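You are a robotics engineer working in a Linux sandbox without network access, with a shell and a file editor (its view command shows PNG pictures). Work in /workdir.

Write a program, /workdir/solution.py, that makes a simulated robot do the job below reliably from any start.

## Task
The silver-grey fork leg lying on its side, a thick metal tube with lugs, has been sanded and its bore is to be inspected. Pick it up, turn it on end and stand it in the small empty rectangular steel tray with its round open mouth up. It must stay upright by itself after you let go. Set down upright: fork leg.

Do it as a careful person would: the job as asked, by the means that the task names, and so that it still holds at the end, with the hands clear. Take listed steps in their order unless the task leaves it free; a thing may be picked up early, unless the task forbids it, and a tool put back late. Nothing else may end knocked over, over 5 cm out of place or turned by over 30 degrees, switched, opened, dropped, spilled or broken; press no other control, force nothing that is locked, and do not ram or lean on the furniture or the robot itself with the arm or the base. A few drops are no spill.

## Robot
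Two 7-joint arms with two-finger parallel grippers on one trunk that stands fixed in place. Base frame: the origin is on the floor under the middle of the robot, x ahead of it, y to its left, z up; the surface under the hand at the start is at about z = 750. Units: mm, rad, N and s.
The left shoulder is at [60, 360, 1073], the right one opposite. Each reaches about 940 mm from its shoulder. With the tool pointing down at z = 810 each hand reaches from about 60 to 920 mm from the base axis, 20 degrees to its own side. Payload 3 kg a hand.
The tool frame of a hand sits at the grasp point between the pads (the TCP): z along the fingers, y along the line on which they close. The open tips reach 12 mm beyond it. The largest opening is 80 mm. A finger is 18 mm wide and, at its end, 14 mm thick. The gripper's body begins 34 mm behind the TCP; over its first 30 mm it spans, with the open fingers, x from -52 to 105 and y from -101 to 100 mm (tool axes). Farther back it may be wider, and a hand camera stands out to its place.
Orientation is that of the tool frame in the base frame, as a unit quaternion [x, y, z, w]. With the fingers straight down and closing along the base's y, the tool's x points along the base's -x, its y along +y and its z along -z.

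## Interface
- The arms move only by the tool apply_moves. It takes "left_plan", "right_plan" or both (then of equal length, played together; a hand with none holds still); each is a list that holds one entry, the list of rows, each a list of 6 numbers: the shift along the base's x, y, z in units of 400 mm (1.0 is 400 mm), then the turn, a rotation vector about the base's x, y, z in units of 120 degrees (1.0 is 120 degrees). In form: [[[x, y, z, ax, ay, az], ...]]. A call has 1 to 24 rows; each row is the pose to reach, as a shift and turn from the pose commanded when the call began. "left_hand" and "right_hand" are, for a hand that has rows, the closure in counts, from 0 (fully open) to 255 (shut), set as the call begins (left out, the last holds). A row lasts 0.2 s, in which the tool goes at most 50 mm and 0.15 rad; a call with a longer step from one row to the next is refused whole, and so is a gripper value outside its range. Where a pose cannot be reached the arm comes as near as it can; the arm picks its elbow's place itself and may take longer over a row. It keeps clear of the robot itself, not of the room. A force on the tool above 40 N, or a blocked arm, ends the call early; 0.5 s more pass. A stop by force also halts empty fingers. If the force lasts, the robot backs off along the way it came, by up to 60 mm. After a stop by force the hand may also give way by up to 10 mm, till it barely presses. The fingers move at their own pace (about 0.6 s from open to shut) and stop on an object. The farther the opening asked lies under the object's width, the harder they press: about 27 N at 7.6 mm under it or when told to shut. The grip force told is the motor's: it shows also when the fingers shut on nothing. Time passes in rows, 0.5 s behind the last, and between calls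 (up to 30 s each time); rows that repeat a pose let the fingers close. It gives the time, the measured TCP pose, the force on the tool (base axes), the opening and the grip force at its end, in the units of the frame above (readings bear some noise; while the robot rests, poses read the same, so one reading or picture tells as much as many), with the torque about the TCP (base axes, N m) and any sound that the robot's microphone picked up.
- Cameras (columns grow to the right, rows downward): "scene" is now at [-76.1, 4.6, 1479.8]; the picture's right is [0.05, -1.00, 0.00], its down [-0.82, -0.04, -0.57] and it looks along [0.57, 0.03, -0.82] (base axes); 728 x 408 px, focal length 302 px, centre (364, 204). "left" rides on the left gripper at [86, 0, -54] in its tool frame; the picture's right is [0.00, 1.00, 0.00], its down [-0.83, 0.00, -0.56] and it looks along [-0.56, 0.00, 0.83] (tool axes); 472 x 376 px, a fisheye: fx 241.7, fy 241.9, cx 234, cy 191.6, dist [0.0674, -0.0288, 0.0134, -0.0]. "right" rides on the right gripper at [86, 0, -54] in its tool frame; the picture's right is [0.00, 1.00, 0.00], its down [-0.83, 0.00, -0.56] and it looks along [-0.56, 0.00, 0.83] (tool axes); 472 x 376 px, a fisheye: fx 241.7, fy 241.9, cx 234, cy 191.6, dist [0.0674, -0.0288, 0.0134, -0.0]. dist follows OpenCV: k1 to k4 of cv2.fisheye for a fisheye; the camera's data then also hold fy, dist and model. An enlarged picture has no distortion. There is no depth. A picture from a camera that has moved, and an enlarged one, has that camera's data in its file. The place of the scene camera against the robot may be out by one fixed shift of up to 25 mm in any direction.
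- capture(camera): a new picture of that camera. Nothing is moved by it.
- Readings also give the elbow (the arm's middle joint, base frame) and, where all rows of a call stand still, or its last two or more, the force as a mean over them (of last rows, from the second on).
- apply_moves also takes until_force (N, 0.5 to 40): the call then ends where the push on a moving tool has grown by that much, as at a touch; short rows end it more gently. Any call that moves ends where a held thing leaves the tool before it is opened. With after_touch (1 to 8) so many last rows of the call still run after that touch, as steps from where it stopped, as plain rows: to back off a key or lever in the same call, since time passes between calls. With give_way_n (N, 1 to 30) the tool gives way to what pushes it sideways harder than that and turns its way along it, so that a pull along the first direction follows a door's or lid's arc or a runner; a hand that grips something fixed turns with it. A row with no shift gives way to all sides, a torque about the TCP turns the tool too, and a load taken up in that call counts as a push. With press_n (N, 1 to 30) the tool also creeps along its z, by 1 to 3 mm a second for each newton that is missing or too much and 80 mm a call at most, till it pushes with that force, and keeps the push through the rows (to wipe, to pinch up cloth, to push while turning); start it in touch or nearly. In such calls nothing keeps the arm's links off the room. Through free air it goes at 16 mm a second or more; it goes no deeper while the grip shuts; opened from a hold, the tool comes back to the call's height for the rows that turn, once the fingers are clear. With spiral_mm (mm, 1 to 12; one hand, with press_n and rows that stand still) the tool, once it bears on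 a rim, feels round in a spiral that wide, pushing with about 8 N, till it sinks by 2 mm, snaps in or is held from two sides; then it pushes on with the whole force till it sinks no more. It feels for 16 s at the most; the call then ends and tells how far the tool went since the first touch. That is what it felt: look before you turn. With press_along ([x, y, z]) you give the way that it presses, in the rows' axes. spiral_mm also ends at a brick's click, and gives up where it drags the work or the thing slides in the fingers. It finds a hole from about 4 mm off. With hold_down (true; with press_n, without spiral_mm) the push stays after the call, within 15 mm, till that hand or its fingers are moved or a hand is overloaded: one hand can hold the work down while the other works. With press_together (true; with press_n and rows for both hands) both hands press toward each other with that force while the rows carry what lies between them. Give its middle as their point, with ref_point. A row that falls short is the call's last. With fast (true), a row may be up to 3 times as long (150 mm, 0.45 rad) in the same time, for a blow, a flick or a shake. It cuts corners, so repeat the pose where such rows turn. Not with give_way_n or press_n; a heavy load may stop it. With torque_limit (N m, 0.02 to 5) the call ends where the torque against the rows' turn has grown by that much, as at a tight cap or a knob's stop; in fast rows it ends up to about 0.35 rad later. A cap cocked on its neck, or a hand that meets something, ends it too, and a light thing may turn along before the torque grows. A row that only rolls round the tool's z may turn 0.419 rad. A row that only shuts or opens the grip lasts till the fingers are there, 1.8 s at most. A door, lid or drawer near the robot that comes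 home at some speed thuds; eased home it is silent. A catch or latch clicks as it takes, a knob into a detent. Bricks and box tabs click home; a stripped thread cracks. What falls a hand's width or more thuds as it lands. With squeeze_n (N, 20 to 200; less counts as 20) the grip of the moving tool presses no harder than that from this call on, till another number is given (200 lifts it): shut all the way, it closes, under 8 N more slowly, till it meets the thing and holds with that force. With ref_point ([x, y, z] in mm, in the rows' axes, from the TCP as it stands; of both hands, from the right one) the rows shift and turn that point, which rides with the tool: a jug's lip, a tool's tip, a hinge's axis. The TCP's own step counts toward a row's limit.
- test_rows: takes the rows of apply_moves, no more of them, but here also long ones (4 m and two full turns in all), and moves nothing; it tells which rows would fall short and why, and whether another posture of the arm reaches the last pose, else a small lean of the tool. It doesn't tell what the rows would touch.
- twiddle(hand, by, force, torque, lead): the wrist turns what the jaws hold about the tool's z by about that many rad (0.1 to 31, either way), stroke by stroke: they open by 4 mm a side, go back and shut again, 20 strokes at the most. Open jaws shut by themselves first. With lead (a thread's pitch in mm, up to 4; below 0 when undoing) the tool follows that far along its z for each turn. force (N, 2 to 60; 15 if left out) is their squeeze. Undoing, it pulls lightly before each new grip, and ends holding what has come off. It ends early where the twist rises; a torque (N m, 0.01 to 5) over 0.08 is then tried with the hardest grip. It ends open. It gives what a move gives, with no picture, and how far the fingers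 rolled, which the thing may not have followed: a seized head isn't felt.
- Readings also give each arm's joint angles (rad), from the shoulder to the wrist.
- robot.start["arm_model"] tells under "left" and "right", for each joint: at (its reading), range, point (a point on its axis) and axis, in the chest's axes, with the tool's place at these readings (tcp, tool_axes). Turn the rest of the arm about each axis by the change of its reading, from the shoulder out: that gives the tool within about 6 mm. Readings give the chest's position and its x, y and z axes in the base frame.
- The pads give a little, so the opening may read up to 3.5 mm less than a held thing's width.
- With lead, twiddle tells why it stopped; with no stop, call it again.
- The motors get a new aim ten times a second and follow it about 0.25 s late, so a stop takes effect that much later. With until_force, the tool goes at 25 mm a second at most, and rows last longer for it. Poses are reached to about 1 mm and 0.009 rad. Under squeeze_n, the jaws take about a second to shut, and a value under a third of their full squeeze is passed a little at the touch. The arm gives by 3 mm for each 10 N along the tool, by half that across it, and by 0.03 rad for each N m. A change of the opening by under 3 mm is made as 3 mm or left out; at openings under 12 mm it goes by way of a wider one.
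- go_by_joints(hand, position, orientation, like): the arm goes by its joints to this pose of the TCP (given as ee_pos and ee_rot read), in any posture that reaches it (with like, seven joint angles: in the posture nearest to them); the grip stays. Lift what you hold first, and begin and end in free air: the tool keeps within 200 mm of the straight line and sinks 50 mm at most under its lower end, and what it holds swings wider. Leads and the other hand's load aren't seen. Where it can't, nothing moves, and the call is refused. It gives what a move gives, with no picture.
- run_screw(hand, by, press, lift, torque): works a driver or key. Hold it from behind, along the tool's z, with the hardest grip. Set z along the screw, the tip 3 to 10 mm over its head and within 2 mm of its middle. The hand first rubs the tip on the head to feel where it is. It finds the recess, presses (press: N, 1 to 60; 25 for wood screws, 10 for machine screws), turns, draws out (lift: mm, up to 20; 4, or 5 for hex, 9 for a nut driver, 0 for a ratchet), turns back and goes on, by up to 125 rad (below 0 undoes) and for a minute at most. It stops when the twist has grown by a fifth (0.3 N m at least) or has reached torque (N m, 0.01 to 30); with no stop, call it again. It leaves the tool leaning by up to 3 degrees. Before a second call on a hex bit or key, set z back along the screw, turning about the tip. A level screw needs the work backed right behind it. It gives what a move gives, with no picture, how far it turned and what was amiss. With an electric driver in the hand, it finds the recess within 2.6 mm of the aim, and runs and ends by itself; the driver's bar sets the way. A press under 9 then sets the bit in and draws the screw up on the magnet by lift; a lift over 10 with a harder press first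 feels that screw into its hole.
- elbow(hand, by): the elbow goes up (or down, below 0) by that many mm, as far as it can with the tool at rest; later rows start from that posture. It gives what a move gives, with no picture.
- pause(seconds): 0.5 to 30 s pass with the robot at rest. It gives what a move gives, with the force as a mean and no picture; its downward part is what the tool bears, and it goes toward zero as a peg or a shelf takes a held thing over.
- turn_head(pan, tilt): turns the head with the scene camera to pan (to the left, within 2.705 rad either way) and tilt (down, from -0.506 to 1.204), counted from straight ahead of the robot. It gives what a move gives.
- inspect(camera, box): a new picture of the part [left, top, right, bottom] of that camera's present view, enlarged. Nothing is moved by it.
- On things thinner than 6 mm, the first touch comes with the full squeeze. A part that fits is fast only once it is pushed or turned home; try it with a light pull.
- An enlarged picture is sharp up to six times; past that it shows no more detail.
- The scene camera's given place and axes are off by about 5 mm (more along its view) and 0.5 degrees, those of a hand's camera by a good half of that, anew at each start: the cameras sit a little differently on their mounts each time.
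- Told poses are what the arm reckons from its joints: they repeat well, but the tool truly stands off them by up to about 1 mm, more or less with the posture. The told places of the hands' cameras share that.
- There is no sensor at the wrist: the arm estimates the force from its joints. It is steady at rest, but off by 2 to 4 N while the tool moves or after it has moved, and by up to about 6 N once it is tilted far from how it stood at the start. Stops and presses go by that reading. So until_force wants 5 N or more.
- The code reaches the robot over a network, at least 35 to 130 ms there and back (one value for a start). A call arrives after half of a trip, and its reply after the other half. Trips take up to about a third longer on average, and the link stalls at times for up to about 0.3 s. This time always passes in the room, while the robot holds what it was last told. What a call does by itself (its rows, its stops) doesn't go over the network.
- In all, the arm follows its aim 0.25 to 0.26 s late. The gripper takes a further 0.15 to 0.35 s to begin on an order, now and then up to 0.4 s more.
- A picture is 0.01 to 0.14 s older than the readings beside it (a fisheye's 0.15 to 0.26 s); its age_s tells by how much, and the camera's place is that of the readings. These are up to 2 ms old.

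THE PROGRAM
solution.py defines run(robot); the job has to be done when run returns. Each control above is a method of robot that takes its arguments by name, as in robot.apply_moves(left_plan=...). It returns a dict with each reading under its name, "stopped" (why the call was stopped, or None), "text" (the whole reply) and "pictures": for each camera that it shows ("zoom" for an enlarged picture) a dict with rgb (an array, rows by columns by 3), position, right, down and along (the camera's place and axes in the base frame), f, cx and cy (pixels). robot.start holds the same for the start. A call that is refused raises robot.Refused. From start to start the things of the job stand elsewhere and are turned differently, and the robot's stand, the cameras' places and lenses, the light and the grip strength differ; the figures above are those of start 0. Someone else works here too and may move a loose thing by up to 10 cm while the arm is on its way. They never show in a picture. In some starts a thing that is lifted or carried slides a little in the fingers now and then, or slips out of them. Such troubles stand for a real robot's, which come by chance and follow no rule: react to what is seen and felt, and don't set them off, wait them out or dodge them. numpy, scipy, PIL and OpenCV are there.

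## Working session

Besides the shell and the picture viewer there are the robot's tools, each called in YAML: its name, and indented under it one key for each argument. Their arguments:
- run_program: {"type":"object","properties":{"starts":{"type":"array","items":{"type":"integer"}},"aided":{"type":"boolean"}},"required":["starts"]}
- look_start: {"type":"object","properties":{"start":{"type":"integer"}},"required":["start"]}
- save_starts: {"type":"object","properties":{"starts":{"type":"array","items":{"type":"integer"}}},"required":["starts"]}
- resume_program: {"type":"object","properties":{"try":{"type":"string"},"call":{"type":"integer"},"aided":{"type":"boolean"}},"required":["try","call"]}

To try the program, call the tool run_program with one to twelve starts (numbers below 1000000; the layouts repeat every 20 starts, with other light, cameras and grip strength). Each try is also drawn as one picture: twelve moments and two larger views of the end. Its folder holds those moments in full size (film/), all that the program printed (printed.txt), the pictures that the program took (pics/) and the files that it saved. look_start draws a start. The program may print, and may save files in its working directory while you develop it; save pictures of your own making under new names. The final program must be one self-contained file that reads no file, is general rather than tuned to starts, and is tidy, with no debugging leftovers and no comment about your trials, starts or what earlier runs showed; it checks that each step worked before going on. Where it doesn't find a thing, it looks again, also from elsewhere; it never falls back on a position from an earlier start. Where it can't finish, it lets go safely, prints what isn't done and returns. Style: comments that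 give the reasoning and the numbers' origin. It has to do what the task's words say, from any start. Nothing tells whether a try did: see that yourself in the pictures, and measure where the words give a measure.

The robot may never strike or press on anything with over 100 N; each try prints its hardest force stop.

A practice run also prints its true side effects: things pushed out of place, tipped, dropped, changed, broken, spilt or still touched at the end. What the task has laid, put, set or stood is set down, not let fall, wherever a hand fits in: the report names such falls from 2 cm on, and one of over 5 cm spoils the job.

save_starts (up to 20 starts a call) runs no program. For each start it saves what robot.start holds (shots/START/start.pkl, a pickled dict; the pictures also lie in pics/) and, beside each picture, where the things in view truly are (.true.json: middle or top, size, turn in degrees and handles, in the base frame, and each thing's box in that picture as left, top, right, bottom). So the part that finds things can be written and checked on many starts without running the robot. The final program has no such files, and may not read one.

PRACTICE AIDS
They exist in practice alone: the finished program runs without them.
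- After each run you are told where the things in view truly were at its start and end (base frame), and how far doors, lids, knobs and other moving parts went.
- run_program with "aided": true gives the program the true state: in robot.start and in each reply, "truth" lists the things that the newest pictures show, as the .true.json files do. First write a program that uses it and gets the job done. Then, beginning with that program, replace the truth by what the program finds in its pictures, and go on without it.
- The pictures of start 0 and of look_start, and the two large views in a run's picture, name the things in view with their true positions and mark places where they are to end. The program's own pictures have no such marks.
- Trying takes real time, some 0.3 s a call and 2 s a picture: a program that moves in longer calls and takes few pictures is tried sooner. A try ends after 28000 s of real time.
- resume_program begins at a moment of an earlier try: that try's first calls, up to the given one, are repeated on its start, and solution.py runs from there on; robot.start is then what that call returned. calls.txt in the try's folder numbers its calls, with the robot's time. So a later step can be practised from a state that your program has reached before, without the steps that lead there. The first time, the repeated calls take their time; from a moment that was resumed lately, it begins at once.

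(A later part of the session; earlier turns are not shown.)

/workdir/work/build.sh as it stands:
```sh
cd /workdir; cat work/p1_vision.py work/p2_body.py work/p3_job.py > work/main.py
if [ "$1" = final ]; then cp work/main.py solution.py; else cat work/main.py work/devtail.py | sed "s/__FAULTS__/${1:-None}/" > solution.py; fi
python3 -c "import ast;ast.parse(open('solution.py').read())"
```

```bash
cd /workdir/work && wc -l p1_vision.py p2_body.py p3_job.py devtail.py build.sh && cat p1_vision.py
```

```text
  410 p1_vision.py
  111 p2_body.py
  432 p3_job.py
   91 devtail.py
    3 build.sh
 1047 total
"""Stand the fork leg upright, open mouth up, in the small empty steel tray.

The leg and the tray are grey on a grey bench, so both are found by their outlines:
the edges of a small 3-D model are matched to the edges in the pictures.  One hand
takes the leg from above, turns it on end and carries it over the tray.  The leg may
swing or slide between the pads, and it stands only within about 5 degrees of plumb
(half its 28 mm foot over the 150 mm height of its balance point), so its lean is
measured and taken out before the fingers open.

Units are mm, N and degrees.  Poses are 4 x 4 matrices in the base frame.
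"""
import copy
import itertools

import cv2
import numpy as np
from scipy import fft
from scipy.spatial import ConvexHull
from scipy.spatial.transform import Rotation

X, Y, Z = np.eye(3)
BENCH = 750.0            # height of the work surface, as given with the job
SIDE = {"left": 1, "right": -1}
OTHER = {"left": "right", "right": "left"}


class Setback(Exception):
    """A step did not work; the message says what was seen or felt."""


# ---------------------------------------------------------------- geometry

def shift(vector):
    pose = np.eye(4)
    pose[:3, 3] = vector
    return pose


def turn(axis, degrees=1.0):
    pose = np.eye(4)
    pose[:3, :3] = Rotation.from_rotvec(np.multiply(axis, degrees), degrees=True).as_matrix()
    return pose


def placed(pose, point):
    """The same orientation at another point."""
    return shift(point - pose[:3, 3]) @ pose


def carry_points(pose, points):
    return np.asarray(points, float) @ pose[:3, :3].T + pose[:3, 3]


def unit(vector):
    return vector / np.linalg.norm(vector, axis=-1, keepdims=True)


def heading(vector):
    return np.degrees(np.arctan2(vector[1], vector[0]))


def wrap(degrees):
    return (degrees + 180) % 360 - 180


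def angle_between(a, b):
    return np.degrees(np.arccos(np.clip(unit(a) @ unit(b), -1, 1)))


def rotation_to(start, goal):
    """Rotation vector (base axes, degrees) from one pose's orientation to another's."""
    return Rotation.from_matrix(goal[:3, :3] @ start[:3, :3].T).as_rotvec(degrees=True)


def distance(a, b):
    return np.linalg.norm(a[:3, 3] - b[:3, 3])


def twist(a, b):
    return np.linalg.norm(rotation_to(a, b))


def backed_off(tool, way):
    return tool @ shift(-way * Z)


def raised_to(pose, height):
    return shift(max(0, height - pose[2, 3]) * Z) @ pose


# ---------------------------------------------------------------- the two things

class Shape:
    """A union of convex parts, each given by its corners, with points along its edges."""

    def __init__(self, parts, spacing):
        self.corners = np.vstack(parts)
        self.radius = np.linalg.norm(self.corners, axis=1).max()
        self.faces, samples = [], []
        for corners in parts:
            hull = ConvexHull(corners)
            self.faces.append(np.unique(hull.equations.round(5), axis=0))
            for i, k in itertools.product(range(len(hull.simplices)), range(3)):
                j = hull.neighbors[i, k]
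                normals = hull.equations[[i, j], :3]
                if j < i or normals[0] @ normals[1] > 0.9999:
                    continue
                a, b = corners[np.delete(hull.simplices[i], k)]
                length = np.linalg.norm(b - a)
                count = max(1, round(length / spacing))
                samples += [[*(a + (b - a) * (n + 0.5) / count), *(b - a) / count, *normals.ravel()]
                            for n in range(count)]
        self.points, self.spans, self.normal_a, self.normal_b = np.hsplit(np.array(samples), 4)
        self.sharp = (self.normal_a * self.normal_b).sum(1) < 0.8    # a fold of over 37 degrees

    def edges(self, pose, eye):
        """Points and spans (base frame) of the outline and sharp folds seen from `eye`."""
        eye = carry_points(np.linalg.inv(pose), eye)
        front_a = ((eye - self.points) * self.normal_a).sum(1) > 0
        front_b = ((eye - self.points) * self.normal_b).sum(1) > 0
        index = np.flatnonzero((front_a ^ front_b) | (front_a & front_b & self.sharp))
        for faces in self.faces:
            # A point is hidden where its line of sight has a stretch inside a part.
            points = self.points[index] + 0.05 * (self.normal_a[index] + self.normal_b[index])
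            rate = (eye - points) @ faces[:, :3].T + 1e-9
            crossing = -(points @ faces[:, :3].T + faces[:, 3]) / rate
            enters = np.where(rate < 0, crossing, 0).max(1)
            leaves = np.where(rate > 0, crossing, 1).min(1)
            index = index[enters >= leaves]
        return carry_points(pose, self.points[index]), self.spans[index] @ pose[:3, :3].T


# The fingers (18 mm wide) take the leg this far from its foot: 8 mm clear of the lug that
# ends at 161 mm, and above the balance point, so that the leg hangs once it is on end.
GRIP_AT = 175.0
LEG_LENGTH = 323.0
LEG_WIDTH = 39.0
FOOT = np.array([-GRIP_AT, 0, 0])
REST_PITCH = 1.06        # lying down, the wide mouth props its end up by this angle
REST_HEIGHT = 22.4       # and the axis at the grip is this far above the bench


def leg_shape():
    """The leg as triangulated from close-ups: x runs from foot to mouth, the origin at the grip."""
    def bar(x0, x1, half_y, half_z, bevel):
        return [(x, sy * y, sz * z) for x in (x0, x1) for sy in (-1, 1) for sz in (-1, 1)
                for y, z in ((half_y, half_z - bevel), (half_y - bevel, half_z))]

    def tube(*rings):
        return [(x, r * np.cos(a), r * np.sin(a)) for x, r in rings for a in np.arange(32) * np.pi / 16]

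    def boss(x, y, r, z0, z1):
        return [(x + r * np.cos(a), y + r * np.sin(a), z) for z in (z0, z1) for a in np.arange(14) * np.pi / 7]

    parts = [bar(0, 34, 18.1, 14.2, 1),                                # axle block, the foot
             bar(33, 180.5, 19.5, 19.5, 4),                            # square shank
             tube((179, 19.3), (268, 19.3)),                           # round tube
             tube((261.5, 18.6), (287.4, 24.4), (LEG_LENGTH, 24.4)),   # flared mouth
             tube((318, 16.5), (LEG_LENGTH + 0.2, 16.5)),              # rim of the bore
             boss(15.3, 0, 6, -14.4, 14.4)]                            # rims of the axle hole
    for x, y in ((87.6, -35.2), (152.6, -35.2), (227.8, 35.3)):        # lugs and their holes
        parts += [boss(x, y, 8.5, -13.7, 1.8), boss(x, y, 3.7, -13.9, 2.0)]
    return Shape([np.array(part) + FOOT for part in parts], spacing=3.0)


TRAY_FLOOR = BENCH + 4.0
TRAY_RIM = 32.0
TRAY_FLAT = np.array([100.0, 62.0])     # half length and half width of its flat floor


def tray_shape():
    """The outer and inner edge of the tray's rim as triangulated; the origin is on the bench."""
    def plate(half_x, half_y, r, z):
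        angles = np.radians([quarter + step for quarter in (0, 90, 180, 270) for step in (0.1, 22, 45, 68, 89.9)])
        return np.array([(np.sign(c) * (half_x - r) + r * c, np.sign(s) * (half_y - r) + r * s, height)
                         for c, s in zip(np.cos(angles), np.sin(angles)) for height in (z - 0.3, z)])

    return Shape([plate(141, 103, 32, TRAY_RIM), plate(129.5, 91.5, 20, TRAY_RIM + 0.2)], spacing=5.0)


LEG = leg_shape()
TRAY = tray_shape()


def lean_of(leg):
    return angle_between(leg[:3, 0], Z)


def made_plumb(leg):
    """The turn about the origin that takes the leg's lean out."""
    return turn(unit(np.cross(leg[:3, 0], Z) + 1e-12), lean_of(leg))


def floor_of(tray):
    return np.array([*tray[:2, 3], TRAY_FLOOR])


def over_floor(leg, tray, margin):
    """Whether the middle of the leg's foot is `margin` inside the tray's flat floor."""
    return (abs(carry_points(np.linalg.inv(tray) @ leg, FOOT)[:2]) < TRAY_FLAT - margin).all()


# ---------------------------------------------------------------- pictures

def edge_field(image):
    """Edge direction as a complex number of doubled angle; its size is 0 in grain, 1 on a clear edge.

    Doubling makes light-to-dark and dark-to-light alike, and clutter averages out to 0.
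    Also returns the structure tensor (xx, yy, xy) in units of the picture's own grain.
    """
    gx, gy = cv2.Sobel(image, -1, 1, 0), cv2.Sobel(image, -1, 0, 1)
    xx, yy, xy = (gx * gx).sum(2), (gy * gy).sum(2), (gx * gy).sum(2)
    power = xx + yy
    grain = 6 * np.median(power[power > 0]) + 100 if power.any() else 1.0
    return (xx - yy + 2j * xy) / (power + grain), np.dstack([xx, yy, xy]) / grain


def sample(image, pixels):
    pixels = pixels.astype(np.float32)
    return cv2.remap(image, pixels[..., 0], pixels[..., 1], cv2.INTER_LINEAR, borderMode=cv2.BORDER_REPLICATE)


class View:
    """One picture, with the rods (end, end, radius) of the robot that may stand in it."""

    def __init__(self, camera, picture, rods, error):
        self.camera, self.picture, self.rods, self.error = camera, picture, rods, error
        self.eye = np.array(picture["position"], float)
        self.axes = np.array([picture["right"], picture["down"], picture["along"]], float)
        self.rgb = np.asarray(picture["rgb"], np.float32)
        self.tensor = edge_field(cv2.GaussianBlur(self.rgb, (0, 0), 1.0))[1].astype(np.float32)

    def shifted(self, offset):
        """The same picture with the head camera taken to stand `offset` farther on."""
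        view = copy.copy(self)
        view.error = self.error + [*offset, 0, 0, 0]
        return view

    def facing(self, point):
        """The plane through a point that is square to the line of sight."""
        plane = shift(point)
        plane[:3, :3] = self.axes.T
        return plane

    def true_eye(self, error):
        # A hand camera's offset turns with it; most of the head camera's is fixed in the room.
        return self.eye + (error[:3] if self.camera == "scene" else error[:3] @ self.axes)

    def project(self, points, error):
        """Pixels of points for a camera that is out by `error` (shift, rotation vector)."""
        q = (points - self.true_eye(error)) @ (turn(error[3:])[:3, :3] @ self.axes).T
        off_axis = np.hypot(q[..., 0], q[..., 1]) + 1e-9
        angle = np.arctan2(off_axis, q[..., 2])
        picture = self.picture
        if picture.get("model") == "fisheye":
            angle = np.minimum(angle, 1.5)
            radius = angle * (1 + sum(k * angle ** (2 * n + 2) for n, k in enumerate(picture["dist"])))
        else:
            radius = np.tan(np.minimum(angle, 1.5))
        focal = np.array([picture["f"], picture.get("fy", picture["f"])])
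        return q[..., :2] * (radius / off_axis)[..., None] * focal + [picture["cx"] - 0.5, picture["cy"] - 0.5]

    def scale(self, points):
        """Pixels per millimetre at these points."""
        return self.picture["f"] / np.linalg.norm(points - self.eye, axis=-1)

    def shows(self, points, error):
        """Which points are inside the picture and not behind a part of the robot."""
        pixels = self.project(points, error)
        size = np.array(self.rgb.shape[1::-1])
        seen = ((pixels > 3) & (pixels < size - 4)).all(-1)
        if self.picture.get("model") == "fisheye":      # the lens leaves the corners black
            seen &= np.linalg.norm(pixels - size / 2, axis=-1) < 0.55 * size[0]
        eye = self.true_eye(error)
        rays = points - eye
        for a, b, radius in self.rods:
            for share in np.linspace(0, 1, 2 + int(1.5 * np.linalg.norm(b - a) / radius)):
                ball = a + share * (b - a) - eye
                nearest = np.clip(rays @ ball / (rays * rays).sum(-1), 0, 1)
                seen &= np.linalg.norm(rays * nearest[..., None] - ball, axis=-1) > radius
        return seen

    def outline(self, shape, pose, error):
        """The model's edges in view: points, pixels, normals in the picture, seen lengths (mm)."""
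        points, spans = shape.edges(pose, self.true_eye(error))
        seen = self.shows(points, error)
        points, spans = points[seen], spans[seen]
        pixels = self.project(points, error)
        along = self.project(points + spans, error) - pixels + 1e-9
        lengths = np.linalg.norm(along, axis=1) / self.scale(points)
        return points, pixels, unit(along) @ [[0, 1], [-1, 0]], lengths

    def profiles(self, pixels, normals, offsets):
        """Edge power across and along the model's edges, at offsets (pixels) along their normals."""
        xx, yy, xy = np.moveaxis(sample(self.tensor, pixels[:, None] + offsets[..., None] * normals[:, None]), 2, 0)
        nx, ny = normals[:, :1], normals[:, 1:]
        across = xx * nx * nx + yy * ny * ny + 2 * xy * nx * ny
        return across, xx + yy - across

    def score(self, shape, pose, error):
        """How much of the model's edges the picture bears out: about 0 by chance, 1 at best."""
        points, pixels, normals, lengths = self.outline(shape, pose, error)
        if lengths.sum() < 100:
            return 0.0
        play = np.maximum(0.7, 0.4 * self.scale(points))        # the models are good to 0.4 mm
        across, along = self.profiles(pixels, normals, play[:, None] * [-1, 0, 1])
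        return np.average(((across - along) / (across + along + 1)).max(1), weights=lengths)


def sweep(view, shape, poses, plane, half, count):
    """Slide each pose over the xy plane of `plane`, up to `half` mm; the best few as (score, pose).

    The picture is rectified onto the plane, where sliding is a correlation.
    """
    cell = 3.0
    n = fft.next_fast_len(int(2 * (half + shape.radius + 20) / cell))
    steps = (np.arange(2 * n) - n - 0.5) * cell / 2
    grid = carry_points(plane, np.dstack([*np.meshgrid(steps, steps), np.zeros((2 * n, 2 * n))]))
    smooth = cv2.GaussianBlur(view.rgb, (0, 0), max(0.7, 0.4 * cell * view.scale(plane[:3, 3])))
    field = edge_field(sample(smooth, view.project(grid, view.error)))[0]
    field = cv2.GaussianBlur(np.dstack([field.real, field.imag]), (0, 0), 1.3)[1::2, 1::2] @ [1, 1j]
    spectrum = fft.fft2((field * view.shows(grid[1::2, 1::2], view.error)).astype(np.complex64))

    eye = view.true_eye(view.error)
    to_plane = np.linalg.inv(plane)
    local_eye = carry_points(to_plane, eye)

    def cast(points):
        rays = carry_points(to_plane, points) - local_eye
        return (local_eye[:2] - rays[:, :2] * local_eye[2] / rays[:, 2:]) @ [1, 1j]

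    best, which = np.full((n, n), -1.0), np.zeros((n, n), int)
    for k, pose in enumerate(poses):
        points, spans = shape.edges(pose, eye)
        spots = cast(points)
        along = cast(points + spans) - spots + 1e-9
        template = np.zeros((n, n), np.complex64)
        np.add.at(template, (np.round(spots.imag / cell).astype(int) % n, np.round(spots.real / cell).astype(int) % n),
                  -along ** 2 / abs(along))
        match = fft.ifft2(spectrum * fft.fft2(template).conj()).real / abs(along).sum()
        which[match > best] = k
        best = np.maximum(best, match)

    u, v = np.meshgrid(steps[1::2], steps[1::2])
    best[np.maximum(abs(u), abs(v)) > half] = -1
    peaks = []
    for _ in range(count):
        peak = np.unravel_index(best.argmax(), best.shape)
        peaks.append((best[peak], shift(plane[:3, :2] @ [u[peak], v[peak]]) @ poses[which[peak]]))
        best[np.hypot(u - u[peak], v - v[peak]) < 20] = -1
    return peaks


class Match:
    """A pose fitted to the edges in some views, together with the errors of their cameras.

    `slack` tells how far the pose may plausibly go from `guess`, along and about the axes of
    `frame` (its own if not given); `doubt` tells the same of each camera's error.
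    """

    def __init__(self, shape, guess, slack, views, doubt, frame=None):
        self.frame = guess if frame is None else frame
        self.in_frame = np.linalg.inv(self.frame) @ guess
        errors = {view.camera: view.error for view in views}
        self.cameras = list(errors)
        prior = np.concatenate([np.zeros(6), *errors.values()])
        spread = np.concatenate([slack, *(doubt[camera] for camera in errors)])
        state = prior.copy()
        for reach in (4.0, 3.0, 2.0, 1.5, 1.0, 0.7, 0.5):       # mm within which edges attract
            normal, right = np.diag(spread ** -2.0), (prior - state) * spread ** -2.0
            for view in views:
                rows, gaps = self.pulls(shape, view, state, reach)
                normal += rows.T @ rows
                right += rows.T @ gaps
            state += np.linalg.solve(normal, right)
        self.pose, self.errors = self.unpack(state)
        self.scores = [view.score(shape, self.pose, self.errors[view.camera]) for view in views]
        self.score = np.mean(self.scores)

    def unpack(self, state):
        errors = dict(zip(self.cameras, state[6:].reshape(-1, 6)))
        return self.frame @ shift(state[:3]) @ turn(state[3:6]) @ self.in_frame, errors

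    def pulls(self, shape, view, state, reach):
        """Weighted linear equations that draw the model's edges onto the picture's nearest ones."""
        pose, errors = self.unpack(state)
        points, pixels, normals, lengths = view.outline(shape, pose, errors[view.camera])
        if not len(points):
            return np.zeros((0, len(state))), np.zeros(0)
        width = np.maximum(1.2, reach * view.scale(points))
        ladder = np.linspace(-2.5, 2.5, 41)
        across, along = view.profiles(pixels, normals, width[:, None] * ladder)
        crest = (across > np.roll(across, 1, 1)) & (across >= np.roll(across, -1, 1)) & (abs(ladder) < 2.5)
        appeal = crest * np.maximum(across - along, 0) / (across + along + 1) * np.exp(-ladder ** 2 / 2)
        gaps = width * ladder[appeal.argmax(1)]
        # Errors along one edge go together, so only every 25 mm of it counts as a new measurement.
        weights = np.sqrt(appeal.max(1) * lengths / 25) / (0.5 * width)

        own_points = carry_points(np.linalg.inv(pose), points)
        rows = np.zeros((len(points), len(state)))
        first = 6 + 6 * self.cameras.index(view.camera)
        for k in (*range(6), *range(first, first + 6)):
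            pose, errors = self.unpack(state + 0.01 * np.eye(len(state))[k])
            moved = view.project(carry_points(pose, own_points), errors[view.camera])
            rows[:, k] = ((moved - pixels) * normals).sum(1) / 0.01
        return rows * weights[:, None], gaps * weights


def best_of(matches):
    return max(matches, key=lambda match: match.score)
```

```bash
cd /workdir/work && cat p2_body.py && cat build.sh && cat devtail.py
```

```text
# ---------------------------------------------------------------- the robot

DOWN = np.diag([-1.0, 1.0, -1.0, 1.0])      # fingers down, hand camera on the robot's side
FREE, LADEN, GENTLE = (45, 7.0), (25, 4.5), (10, 2.0)       # mm and degrees a row
FEELING = (2.5, 0.5)

# How far a camera may be out (shift, rotation), from the figures given with the robot.
HAND_CAMERA_DOUBT = np.array([2.0, 2.0, 2.5, 0.25, 0.25, 0.25])
HEAD_CAMERA_DOUBT = np.array([15.0, 15.0, 15.0, 0.3, 0.3, 0.3])
TRUSTED = dict.fromkeys(("scene", "left", "right"), np.full(6, 1e-3))


class Body:
    """Moves the arms and takes pictures; keeps the latest readings."""

    def __init__(self, robot):
        self.robot = robot
        self.reading = robot.start
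        self.commanded = {hand: self.tool(hand) for hand in SIDE}
        chest = np.array(robot.start["chest position"])
        self.shoulder = {hand: chest + robot.start["arm_model"][hand]["point"][0] for hand in SIDE}
        self.head = robot.start["pictures"]["scene"]
        self.error = {camera: np.zeros(6) for camera in TRUSTED}
        self.doubt = {"scene": HEAD_CAMERA_DOUBT, "left": HAND_CAMERA_DOUBT, "right": HAND_CAMERA_DOUBT}

    def tool(self, hand):
        rotation = Rotation.from_quat(self.reading[hand + "_ee_rot"])
        return shift(self.reading[hand + "_ee_pos"]) @ turn(rotation.as_rotvec(degrees=True))

    def gap(self, hand):
        return self.reading[hand + "_finger_gap"]

    def plan(self, hand, poses):
        start = self.commanded[hand]
        rows = [[*(pose[:3, 3] - start[:3, 3]) / 400, *rotation_to(start, pose) / 120] for pose in poses]
        return {hand + "_plan": [np.round(rows, 6).tolist()]}

    def reaches(self, hand, poses):
        reply = self.robot.test_rows(**self.plan(hand, poses))
        return "would fall short" not in reply["text"]

    def play(self, hand, poses, **options):
        """One call of the arm; returns why it ended early or short, or None."""
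        self.reading = self.robot.apply_moves(**self.plan(hand, poses), **options)
        tool, trouble = self.tool(hand), self.reading["stopped"]
        if not trouble and (distance(tool, poses[-1]) > 8 or twist(tool, poses[-1]) > 3):
            trouble = "the arm fell short of its aim"
        self.commanded[hand] = tool if trouble else poses[-1]
        return trouble

    def move(self, hand, waypoints, pace, **options):
        """Straight lines through the waypoints; returns why that ended early, or None."""
        poses, start = [], self.commanded[hand]
        for goal in waypoints:
            way, rotation = goal[:3, 3] - start[:3, 3], rotation_to(start, goal)
            count = int(max(np.linalg.norm(way) / pace[0], np.linalg.norm(rotation) / pace[1])) + 1
            poses += [placed(turn(rotation, share) @ start, start[:3, 3] + share * way)
                      for share in np.arange(1, count + 1) / count]
            start = goal
        for part in np.array_split(np.array(poses), (len(poses) + 23) // 24):
            trouble = self.play(hand, part, **options)
            if trouble:
                return trouble
        return None

    def go(self, hand, waypoints, pace, **options):
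        trouble = self.move(hand, waypoints, pace, **options)
        if trouble:
            raise Setback(f"the {hand} hand did not get there: {trouble}")

    @staticmethod
    def closure(hand, gap):
        return {hand + "_hand": round(255 * (1 - gap / 80))}

    def open_to(self, hand, gap):
        """Five still rows (1 s) cover the fingers' delay and their way."""
        self.play(hand, [self.commanded[hand]] * 5, **self.closure(hand, gap))

    def wait(self, seconds):
        self.reading = self.robot.pause(seconds=seconds)

    def rods(self, camera):
        """Both arms as thick lines, to tell what they hide from a camera."""
        rods = []
        for hand in SIDE:
            tool, finger = self.tool(hand), self.gap(hand) / 2 + 9
            elbow, wrist = np.array(self.reading[hand + "_elbow"]), carry_points(tool, -207 * Z)
            own = [((0, 0, -240), (0, 0, -120), 52), ((0, -72, -62), (0, 72, -62), 30),
                   ((0, finger, -30), (0, finger, 3), 11), ((0, -finger, -30), (0, -finger, 3), 11)]
            if camera != hand:
                own.append(((86, 0, -56), (40, 0, -110), 20))
                rods += [(self.shoulder[hand], elbow, 85), (elbow, wrist, 75)]
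            rods += [(carry_points(tool, a), carry_points(tool, b), radius) for a, b, radius in own]
        return rods

    def hand_view(self, hand):
        picture = self.robot.capture(camera=hand)["pictures"][hand]
        return View(hand, picture, self.rods(hand), self.error[hand])

    def head_view(self, point, radius):
        """Aim the head at a point and enlarge the picture to `radius` mm above and below it."""
        sight = point - self.head["position"]
        tilt = np.arctan2(-sight[2], np.hypot(sight[0], sight[1]))
        self.reading = self.robot.turn_head(pan=float(np.radians(heading(sight))), tilt=float(min(tilt, 1.2)))
        height, width = self.head["rgb"].shape[:2]
        share = min(1.0, self.head["f"] * radius / np.linalg.norm(sight) / (height / 2))
        box = [round(size / 2 * (1 + side * share)) for side in (-1, 1) for size in (width, height)]
        picture = self.robot.inspect(camera="scene", box=box)["pictures"]["zoom"]
        return View("scene", picture, self.rods("scene"), self.error["scene"])
cd /workdir; cat work/p1_vision.py work/p2_body.py work/p3_job.py > work/main.py
if [ "$1" = final ]; then cp work/main.py solution.py; else cat work/main.py work/devtail.py | sed "s/__FAULTS__/${1:-None}/" > solution.py; fi
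python3 -c "import ast;ast.parse(open('solution.py').read())"


# ======== development recorder
import pickle, time, traceback, builtins
_LOG=[]; _REC=[]; _run=run
def _log(*a): _LOG.append(' '.join(str(x) for x in a))
def print(*a): builtins.print(*a); _log('PRINT',*a)
class _Rec:
    def __init__(s,robot): s.r=robot; s.start=robot.start; _REC.append(('start',{},robot.start))
    def __getattr__(s,name):
        if name=='Refused': return s.r.Refused
        def call(**kw):
            r=getattr(s.r,name)(**kw); _REC.append((name,kw,r))
            tr={t['name']:t for t in r.get('truth',[]) if 'centre' in t}
            l=tr.get('fork leg'); y=tr.get('small steel tray')
            T=(f"LEG {l['centre']} {l['yaw']} tilt {l['tilt']}" if l else '')+(f" TRAY {y['centre']}" if y else '')
            n=len(_REC)-1
            if name=='apply_moves':
                h='left' if 'left_plan' in kw else 'right'
                _log(n,h,len(kw[h+'_plan'][0]),{k:v for k,v in kw.items() if 'plan' not in k} or '','t',r['clock'],r[h+'_ee_pos'],'Fz',r[h+'_ft_force'][2],'gap',r[h+'_finger_gap'],r[h+'_grip_force'],'q',np.round(r[h+'_joint angles'],1).tolist(),'ez',r[h+'_elbow'][2],(r['stopped'] or '')[:75],T,*[x for x in r['text'].split('\n') if 'ound' in x or 'thud' in x])
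            elif name=='test_rows': _log(n,name,r['text'][:150])
            elif name!='turn_head': _log(n,name,kw.get('camera',''),T)
            return r
        return call
_best=best_of
def best_of(ms):
    ms=list(ms); m=_best(ms)
    if m: _log('   best',np.round(m.scores,2),m.pose[:3,3].round(1),'hd %.1f lean %.1f'%(heading(m.pose[:3,0]),lean_of(m.pose)),'others',np.round(sorted([x.score for x in ms if distance(x.pose,m.pose)>4 or twist(x.pose,m.pose)>3])[::-1][:2],2),'roll %.0f'%heading(m.pose[2,2:0:-1]),__import__('sys')._getframe(1).f_code.co_name)
    return m
_M=Match.__init__
def _init(s,*a,**k):
    _M(s,*a,**k)
    import sys
    f=sys._getframe(1).f_code.co_name
    if f not in('<genexpr>','<listcomp>'): _log('   match',f,np.round(s.scores,2),s.pose[:3,3].round(1),'mid',carry_points(s.pose,[-16.5,0,0]).round(1),'hd %.1f lean %.1f'%(heading(s.pose[:3,0]),lean_of(s.pose)),{c:e.round(1).tolist() for c,e in s.errors.items() if abs(e).max()>.05})
Match.__init__=_init
FAULTS=__FAULTS__
def _faults(robot):
    if not FAULTS: return
    rng=np.random.default_rng(int(abs(sum(robot.start['left_ee_pos'])+robot.start['pictures']['scene']['rgb'].sum())))
    tray=[t for t in robot.start['truth'] if t['name']=='small steel tray' and 'centre' in t]
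    f=FAULTS[rng.integers(len(FAULTS))] if not isinstance(FAULTS,dict) else FAULTS[min(FAULTS,key=lambda k:np.hypot(*(np.array(k)-tray[0]['centre'][:2])))]
    builtins.print('FAULT',f); _log('FAULT',f)
    once=[True]
    def first():
        r=once[0]; once[0]=False; return r
    if f[0]=='drop':
        carry=Job.carry
        def c(s):
            if not first(): return carry(s)
            b=s.body; b.go(s.hand,s.path[:1],GENTLE); b.go(s.hand,s.path[1:f[1]+1],LADEN)
            b.open_to(s.hand,60); b.open_to(s.hand,0); raise Setback('dev drop')
        Job.carry=c
    if f[0] in('leg','tray'):
        survey=Job.survey
        def sv(s):
            leg=survey(s)
            if first():
                if f[0]=='leg': leg=placed(turn(Z,f[3])@leg,leg[:3,3]+[f[1],f[2],0])
                else: s.tray=shift([f[1],f[2],0])@s.tray
            return leg
        Job.survey=sv
    if f[0]=='late':
        near=lying_leg_near
        def ln(view,p):
            leg=near(view,p)
            return shift([f[1],f[2],0])@leg if view.camera!='scene' and first() else leg
        globals()['lying_leg_near']=ln
    if f[0]=='lean':
        gp=grasp_pose
        globals()['grasp_pose']=lambda leg,lean: gp(leg,f[1])
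    if f[0]=='layback':
        td=Job.touch_down
        def t(s,h):
            r=td(s,h)
            if first(): raise Setback('dev layback')
            return r
        Job.touch_down=t
    if f[0]=='blind':
        hv=Body.head_view
        def h(s,p,r):
            v=hv(s,p,r); pic=dict(v.picture); pic['rgb']=rng.integers(100,110,v.rgb.shape)
            return View('scene',pic,v.rods,v.error) if f[1]=='always' or {'survey':'survey','stands':'stands'}[f[1]] in [x.name for x in traceback.extract_stack()] else v
        Body.head_view=h
def run(robot):
    t=time.process_time(); _faults(robot)
    try: _run(_Rec(robot))
    except Exception: _log(traceback.format_exc()); raise
    finally:
        _log('cpu',time.process_time()-t)
        open('log.txt','w').write('\n'.join(_LOG)+'\n'); pickle.dump(_REC,open('rec.pkl','wb'))
```

```bash
cd /workdir/work && cat p3_job.py
```

```text
# ---------------------------------------------------------------- finding things

# The share of a model's edges that a picture has to bear out.  Shadow and grey on grey take up
# to a third from a thing that is there; clutter that happens to line up gives half at most.
# Less will do where the thing's place is known beforehand, as chance then has fewer draws.
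SEEN, STILL_SEEN = 0.58, 0.45

# How far a fit may move each guess: mm along, then degrees about x, y and z.
LYING = np.array([20, 20, 5, 5, 3, 10])
STANDING = np.array([1, 10, 10, 10, 2, 2])
IN_FINGERS = np.array([15, 0.7, 3, 3, 8, 0.5])      # it slides along the pads and swings about them
ON_BENCH = np.array([20, 20, 1, 0.3, 0.3, 10])

# Lift and pitch of a leg that lies flat, across the tray, or with either end on the tray's rim.
RESTS = [(0, 0), (TRAY_RIM, 0), (TRAY_RIM / 2, 8), (TRAY_RIM / 2, -8)]


def lying_candidates(view, point, half, count, rests=RESTS[:1]):
    plane = shift([point[0], point[1], BENCH + REST_HEIGHT])
    poses = [plane @ shift(lift * Z) @ turn(Z, yaw) @ turn(Y, -REST_PITCH - pitch)
             for lift, pitch in rests for yaw in range(0, 360, 3)]
    return sweep(view, LEG, poses, plane, half, count)


def lying_leg_near(view, point):
    """The leg's pose within 15 cm of a point, or None; tried end for end and on all four sides."""
    swapped = shift((LEG_LENGTH - 2 * GRIP_AT) * X) @ turn(Z, 180)
    match = best_of(Match(LEG, pose @ swap @ turn(X, roll), LYING, [view], TRUSTED)
                    for _, pose in lying_candidates(view, point, 150, 3, RESTS)
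                    for swap in (np.eye(4), swapped) for roll in (0, 90, 180, 270))
    return match.pose if match.score > SEEN else None


def standing_leg_near(view, leg):
    """The pose of the leg on its foot within 4 cm of the upright pose `leg`, or None."""
    leg = placed(made_plumb(leg) @ leg, np.array([*leg[:2, 3], TRAY_FLOOR + GRIP_AT]))
    guesses, eye = [leg], view.true_eye(view.error)
    for _, pose in sweep(view, LEG, [leg @ turn(X, roll) for roll in range(-45, 46, 15)], view.facing(leg[:3, 3]), 40, 3):
        sight = pose[:3, 3] - eye
        guesses.append(placed(pose, eye + sight * (leg[2, 3] - eye[2]) / sight[2]))
    match = best_of(Match(LEG, guess, STANDING, [view], TRUSTED) for guess in guesses)
    return match.pose if match.score > STILL_SEEN and lean_of(match.pose) < 3 else None


def tray_candidates(view, point, half, count):
    middle = shift([point[0], point[1], BENCH])
    return sweep(view, TRAY, [middle @ turn(Z, yaw) for yaw in range(0, 180, 3)], middle @ shift(TRAY_RIM * Z), half, count)


def tray_near(view, point):
    """The tray's pose within 15 cm of a point, or None."""
    match = best_of(Match(TRAY, pose, ON_BENCH, [view], TRUSTED) for _, pose in tray_candidates(view, point, 150, 3))
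    return match.pose if match.score > SEEN else None


def floor_clutter(view, tray):
    x, y = np.meshgrid(*(np.arange(12 - half, half - 12, 3.0) for half in TRAY_FLAT))
    floor = carry_points(tray, np.dstack([x, y, np.full(x.shape, TRAY_FLOOR - BENCH)]))
    patch = sample(view.rgb, view.project(floor, view.error))
    return np.median(np.hypot(*np.gradient(np.log(patch + 20), axis=(0, 1))).max(2))


def empty_tray_near(view, point):
    tray = tray_near(view, point)
    return tray if tray is not None and floor_clutter(view, tray) < 0.1 else None


# ---------------------------------------------------------------- poses of the hand

CLEARANCE = TRAY_RIM + 20    # of the carried leg over the bench: low, in case it slips out
DROOP = 18.0                 # the leg can swing this far, foot down, before it meets the gripper
PLUMB = 1.2                  # lean at which the fingers may open, a quarter of the tipping angle
OPENING = 66.0               # 13 mm to spare on each side of the leg, and narrow among the clutter
FINGERTIPS = [(x, y * (OPENING / 2 + 14), 12) for x in (-9, 9) for y in (-1, 1)]


def park_pose(hand):
    """Out to the side and high: clear of the head camera's view and of the other arm."""
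    return placed(DOWN, np.array([330.0, 680.0 * SIDE[hand], 1230.0]))


def overlook_pose(point, way):
    """Fingers down, with the hand camera looking at the point from `way` mm."""
    return placed(DOWN, point + [86 - 0.56 * way, 0, 0.83 * way - 54])


def grasp_pose(leg, lean):
    """Fingers across the lying leg, the hand camera toward the mouth, so that it ends up on top."""
    along = leg[:3, 0]
    across = unit(np.cross(along, Z))
    pose = shift(leg[:3, 3])
    pose[:3, :3] = np.column_stack([along, across, np.cross(along, across)])
    pose = pose @ turn(X, lean)
    # The tips stay 5 mm off the bench, and a lug that points up 3 mm off the gripper's body.
    for_tips = BENCH + 5 - carry_points(pose, FINGERTIPS)[:, 2].min()
    for_body = -31 - carry_points(np.linalg.inv(pose) @ leg, LEG.corners)[:, 2].min()
    return backed_off(pose, max(0, for_tips, for_body))


def seated(leg, tool):
    """The leg in the tool's frame once the pads have centred it and lie flat on two of its sides."""
    held = np.linalg.inv(tool) @ leg
    return shift(held[:3, 3] * [1, 0, 1]) @ turn(X, 90 * round(heading(held[1:3, 1]) / 90))


def azimuth_of(tool):
    """The way the fingers point once the hand has tipped the leg up about their closing line."""
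    return heading(np.cross(Z, tool[:3, 1]))


def upright_pose(held, foot, azimuth):
    """The tool's pose, pointing along `azimuth`, that holds the leg plumb with its foot at a point."""
    tool = turn(Z, azimuth) @ turn(Y, -90) @ turn(X, 180)
    tool = made_plumb(tool @ held) @ tool
    return shift(foot - carry_points(tool @ held, FOOT)) @ tool


def carry_path(grasp, held, tray, swing):
    """From the lifted leg to the upright one over the tray, turning by `swing` about the vertical.

    A long swing is mostly made first, while the last wrist joint alone can make it.
    """
    goal = upright_pose(held, floor_of(tray), azimuth_of(grasp) + swing)
    tipping = rotation_to(grasp, turn(Z, -swing) @ goal)
    delay = max(0.0, 1 - 70 / max(abs(swing), 1))
    path = []
    for share in np.linspace(0, 1, 9):
        tipped = np.clip((share - delay) / (1 - delay), 0, 1)
        pose = turn(Z, swing * share) @ turn(tipping, tipped) @ grasp
        pose = placed(pose, grasp[:3, 3] + share * (goal[:3, 3] - grasp[:3, 3]))
        lowest = min(carry_points(pose @ turn(Y, droop) @ held, LEG.corners)[:, 2].min() for droop in (0, DROOP))
        path.append(raised_to(shift((BENCH + CLEARANCE - lowest) * Z) @ pose, grasp[2, 3] + CLEARANCE))
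    return path


# ---------------------------------------------------------------- the job

class Job:
    def __init__(self, robot):
        self.body = Body(robot)
        self.hand = "left"      # the hand at work
        self.tray = None        # the tray's pose as last seen
        self.held = None        # the leg's pose in the tool's frame while it is held
        self.path = []          # the way along which it is carried
        self.released = None    # its pose when it last left the fingers

    def attempt(self):
        self.park(self.hand)
        self.park(OTHER[self.hand])
        if self.released is not None and lean_of(self.released) < DROOP and self.stands():
            return
        leg = self.survey()
        self.pick(leg)
        self.carry()
        self.stand()
        self.let_go()
        self.body.wait(2)       # a leg that is going to topple does so within a second
        if not self.stands():
            raise Setback("the leg is not seen standing in the tray")

    # -- looking

    def park(self, hand):
        tool, park = self.body.commanded[hand], park_pose(hand)
        if distance(tool, park) > 5:
            self.body.go(hand, [raised_to(tool, BENCH + 280), park], FREE)

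    def bench_views(self):
        """Ever more views of the bench within reach, each with the patches to search in it."""
        def patches(y, offsets):
            return [(x, y + offset) for x in (700, 400) for offset in offsets]

        yield self.body.head_view(np.array([650.0, 0, BENCH]), 400), patches(0, (0, -300, 300))
        for y in (-450, 450):
            yield self.body.head_view(np.array([600.0, y, BENCH]), 350), patches(y, (-150, 150))
        for hand, side in SIDE.items():
            # From 600 mm the fingers pass over anything as tall as the leg on end.
            self.body.go(hand, [overlook_pose(np.array([700.0, 150 * side, BENCH]), 600)], FREE)
            view = self.body.hand_view(hand)
            self.park(hand)
            yield view, patches(150 * side, (-150, 150))

    def search(self, view, patches, candidates, confirm):
        """Take a closer look at the three most promising spots of a view."""
        spots = sorted((spot for patch in patches for spot in candidates(view, patch, 170, 2)), key=lambda spot: -spot[0])
        for _, pose in spots[:3]:
            found = confirm(self.body.head_view(pose[:3, 3], 210) if view.camera == "scene" else view, pose[:3, 3])
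            if found is not None:
                return found
        return None

    def survey(self):
        """Find the tray and return the lying leg's pose; the head camera may be out by some 30 mm."""
        leg = tray = None
        if self.tray is not None:       # once known, it need not be empty: the leg may have fallen in
            tray = tray_near(self.body.head_view(self.tray[:3, 3], 260), self.tray[:3, 3])
        for view, patches in self.bench_views():
            if tray is None:
                tray = self.search(view, patches, tray_candidates, empty_tray_near)
            if leg is None:
                leg = self.search(view, patches, lying_candidates, lying_leg_near)
            if tray is not None and leg is not None:
                self.tray = tray
                return leg
        raise Setback(f"the {'fork leg' if leg is None else 'empty tray'} was not found")

    # -- picking up

    def choose(self, leg, hands, overlook):
        """The hand, its lean and its swing about the vertical with which every pose is in reach.

        Best are fingers straight down, a short swing, and at the end fingers that point across
        the head camera's line of sight, which shows it the leg's swing in the fingers.
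        """
        sight = heading(floor_of(self.tray) - self.body.head["position"])
        options = []
        for hand, lean, across in itertools.product(hands, (0, 10, -10, 20, -20), (80, 60, 40)):
            short = wrap(sight - SIDE[hand] * across - heading(leg[:3, 0]))
            for swing in (short, short - np.copysign(360, short)):
                if abs(swing) < 300:    # the last joint has 330 degrees in all
                    options.append((15 * abs(lean) + abs(swing) - 2 * across, hand, lean, swing))
        for _, hand, lean, swing in sorted(options):
            grasp = grasp_pose(leg, lean)
            held = seated(leg, grasp)
            down = upright_pose(held, floor_of(self.tray), azimuth_of(grasp) + swing)
            poses = [overlook(lean), backed_off(grasp, 130), grasp, *carry_path(grasp, held, self.tray, swing), down]
            if self.body.reaches(hand, [*poses, backed_off(down, 120)]):
                return hand, lean, swing
        raise Setback("no hand can bring the leg from there to the tray")

    def pick(self, leg):
        """Look from above and from close by, as the leg may have been moved, and shut the fingers on it."""
        body = self.body

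        def overlook(lean):
            return overlook_pose(leg[:3, 3], 300 + 6 * abs(lean))

        hand, lean, _ = self.choose(leg, SIDE, overlook)
        self.hand = hand
        body.go(hand, [overlook(lean)], FREE, **body.closure(hand, OPENING))
        far = body.hand_view(hand)
        leg = lying_leg_near(far, leg[:3, 3])
        if leg is None:
            raise Setback("the hand camera does not show the leg")
        _, lean, swing = self.choose(leg, [hand], lambda lean: body.commanded[hand])

        body.go(hand, [backed_off(grasp_pose(leg, lean), way) for way in (130, 60)], FREE)
        near = self.check_unmoved(leg)
        # Two views with the hand turned between them also tell how its camera is mounted.
        match = Match(LEG, leg, LYING, [far, near], body.doubt)
        leg, error = match.pose, match.errors[hand]
        # They cannot tell its height, but a leg that lies flat can: 9 mm is the most it is out by.
        drop = leg[2, 3] - BENCH - REST_HEIGHT
        if abs(drop) < 9 and abs(90 - lean_of(leg) - REST_PITCH) < 0.8:
            leg, error = shift(-drop * Z) @ leg, error - [*(drop * near.axes @ Z), 0, 0, 0]
        body.error[hand] = error

        grasp = grasp_pose(leg, lean)
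        body.go(hand, [backed_off(grasp, 40)], GENTLE)
        trouble = body.move(hand, [grasp], GENTLE, until_force=10)
        if distance(body.tool(hand), grasp) > 8:       # nearer than that, the pads still cover the axis
            raise Setback(f"the fingers did not get round the leg: {trouble}")
        self.check_unmoved(leg)
        body.open_to(hand, 0)
        if not self.grips():
            raise Setback(f"the fingers stopped {body.gap(hand):.0f} mm apart, not on the leg's sides")
        self.held, self.released = seated(leg, body.tool(hand)), None
        self.path = carry_path(body.commanded[hand], self.held, self.tray, swing)

    def check_unmoved(self, leg):
        view = self.body.hand_view(self.hand)
        match = Match(LEG, leg, LYING, [view], TRUSTED)
        if match.score < STILL_SEEN or distance(match.pose, leg) > 10:
            raise Setback("the leg is no longer where it was seen")
        return view

    def grips(self):
        """The pads may read 3.5 mm less than the leg's width; across its corners it is 10 mm wider."""
        return -4 < self.body.gap(self.hand) - LEG_WIDTH < 10

    def check_grip(self):
        if not self.grips():
            raise Setback("the leg has slipped out of the fingers")

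    def carry(self):
        self.body.go(self.hand, self.path[:1], GENTLE)
        self.check_grip()
        self.body.go(self.hand, self.path[1:], LADEN)

    # -- setting down

    def measure_held(self):
        """See how the leg sits in the fingers; returns the head camera's view, corrected by it."""
        body, hand = self.body, self.hand
        self.check_grip()
        tool, close = body.tool(hand), body.hand_view(hand)
        unswung = seated(tool @ self.held, tool)
        guesses = [self.held] + [shift(slide * X) @ turn(Y, swing) @ unswung
                                 for slide in (0, -10, -20, 10) for swing in (0, 5, 10, 15, -5, -10)]
        own = best_of(Match(LEG, tool @ guess, IN_FINGERS, [close], TRUSTED, tool) for guess in guesses)
        views = [close] if own.score > STILL_SEEN else []
        leg = own.pose if views else tool @ self.held

        # The hand camera looks along the leg and reads its lean to a degree or two; the head camera
        # sees it from the side.  Whatever shift it sees against the hand is its own error.
        side = body.head_view(carry_points(leg, -70 * X), 260)
        swung = [placed(turn(tool[:3, 1], swing) @ leg, leg[:3, 3]) for swing in np.arange(-18, 19, 1.5)]
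        spots = [leg] + [pose for _, pose in sweep(side, LEG, swung, side.facing(leg[:3, 3]), 50, 3)]
        match = best_of(Match(LEG, placed(spot, leg[:3, 3]), IN_FINGERS, [side.shifted(leg[:3, 3] - spot[:3, 3]), *views],
                              body.doubt, tool) for spot in spots)
        if min(match.scores) > STILL_SEEN:
            leg = match.pose
            side.error = body.error["scene"] = match.errors["scene"]
        elif not views:
            raise Setback("neither camera shows the leg in the hand")
        self.held = np.linalg.inv(tool) @ leg
        return side

    def stand(self):
        """Bring the leg plumb over the tray's middle and lower it until the floor bears it."""
        body, hand = self.body, self.hand
        touched = False
        for _ in range(10):
            view = self.measure_held()
            tray = tray_near(view, self.tray[:3, 3])
            if tray is None:
                raise Setback("the tray is no longer where it was seen")
            self.tray, leg = tray, body.tool(hand) @ self.held
            height = carry_points(leg, FOOT)[2] - TRAY_FLOOR
            if not over_floor(leg, tray, 35):       # half the foot's diagonal, and 12 mm for errors
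                self.hover(height, BENCH + CLEARANCE - TRAY_FLOOR)
            elif height > 25 or lean_of(leg) > PLUMB:
                self.hover(height, 15)
            elif not touched:
                touched = self.touch_down(height)
                continue
            else:
                return
            touched = False
        raise Setback("the leg would not stay plumb on the tray's floor")

    def hover(self, height, goal):
        """From `height` to `goal` over the floor's middle, plumb, turning the hand only if reach asks it."""
        body, hand = self.body, self.hand
        tool = body.commanded[hand]
        lifted = shift(max(0, goal - height) * Z) @ tool
        for swing in (0, 15, -15, 30, -30, 45, -45):
            down = upright_pose(self.held, floor_of(self.tray), azimuth_of(tool) + swing)
            poses = [lifted, shift(goal * Z) @ down]
            if body.reaches(hand, [*poses, down, backed_off(down, 120)]):
                return body.go(hand, poses, GENTLE)
        raise Setback("the tray is out of this hand's reach")

    def touch_down(self, height):
        """Lower the leg until something takes its 7 N of weight; tells whether that is the floor.

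        The force reading drifts by some newtons, so a stop that comes more than 4 mm early
        counts only if a second push gets no deeper.
        """
        body, hand = self.body, self.hand
        expected = body.tool(hand)[2, 3] - height
        bottom = shift(-(max(height, 0) + 12) * Z) @ body.commanded[hand]
        for _ in range(3):
            before = body.tool(hand)[2, 3]
            stopped = body.move(hand, [bottom], FEELING, until_force=6)
            self.check_grip()
            now = body.tool(hand)[2, 3]
            if not stopped or now < expected + 4 or now > before - 2:
                return bool(stopped)
        return False

    def let_go(self):
        """Open, and draw the fingers straight back: slowly until their tips are past the lugs."""
        body, hand = self.body, self.hand
        self.released, self.held = body.tool(hand) @ self.held, None
        body.open_to(hand, 80)
        if body.gap(hand) < OPENING:
            raise Setback("the fingers did not open")
        body.go(hand, [backed_off(body.commanded[hand], 40)], GENTLE)
        body.go(hand, [backed_off(body.commanded[hand], 80)], LADEN)

    def stands(self):
        """Whether the head camera, or else a hand's, shows the leg on its foot in the tray."""
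        body = self.body
        for camera in ("scene", self.hand, OTHER[self.hand]):
            view = body.head_view(carry_points(self.released, -70 * X), 260) if camera == "scene" else body.hand_view(camera)
            leg = standing_leg_near(view, self.released)
            if leg is not None:
                tray = tray_near(view, self.tray[:3, 3])
                return over_floor(leg, self.tray if tray is None else tray, 0)
        return False

    # -- after a setback

    def withdraw(self):
        """Leave the leg lying safely and the hand empty and clear, whatever it was doing."""
        body, hand = self.body, self.hand
        body.wait(1)            # the fingers close up and a fallen leg comes to rest
        if self.held is not None:
            if self.grips():
                self.lay_back()
            else:
                self.released = body.tool(hand) @ self.held
            self.held = None
        if body.gap(hand) < OPENING - 5:
            body.open_to(hand, OPENING)
        if body.tool(hand)[2, 3] < BENCH + LEG_LENGTH:
            body.move(hand, [backed_off(body.commanded[hand], 80)], GENTLE)

    def lay_back(self):
        """Carry the leg back to the free place that it came from, and lower it until it is borne."""
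        body, hand = self.body, self.hand
        tool = body.commanded[hand]
        nearest = int(np.argmin([distance(pose, tool) + 3 * twist(pose, tool) for pose in self.path]))
        body.move(hand, [raised_to(tool, self.path[nearest][2, 3]), *self.path[nearest::-1]], LADEN)
        tool = body.commanded[hand]
        body.move(hand, [shift((BENCH + REST_HEIGHT - tool[2, 3]) * Z) @ tool], GENTLE, until_force=10)


def run(robot):
    job = Job(robot)
    for _ in range(6):
        try:
            job.attempt()
            print("The fork leg stands upright in the tray, mouth up.")
            return
        except (Setback, robot.Refused) as setback:
            print("Setback:", setback)
            job.withdraw()
    print("Not done: the fork leg has not been stood upright in the tray.")
```

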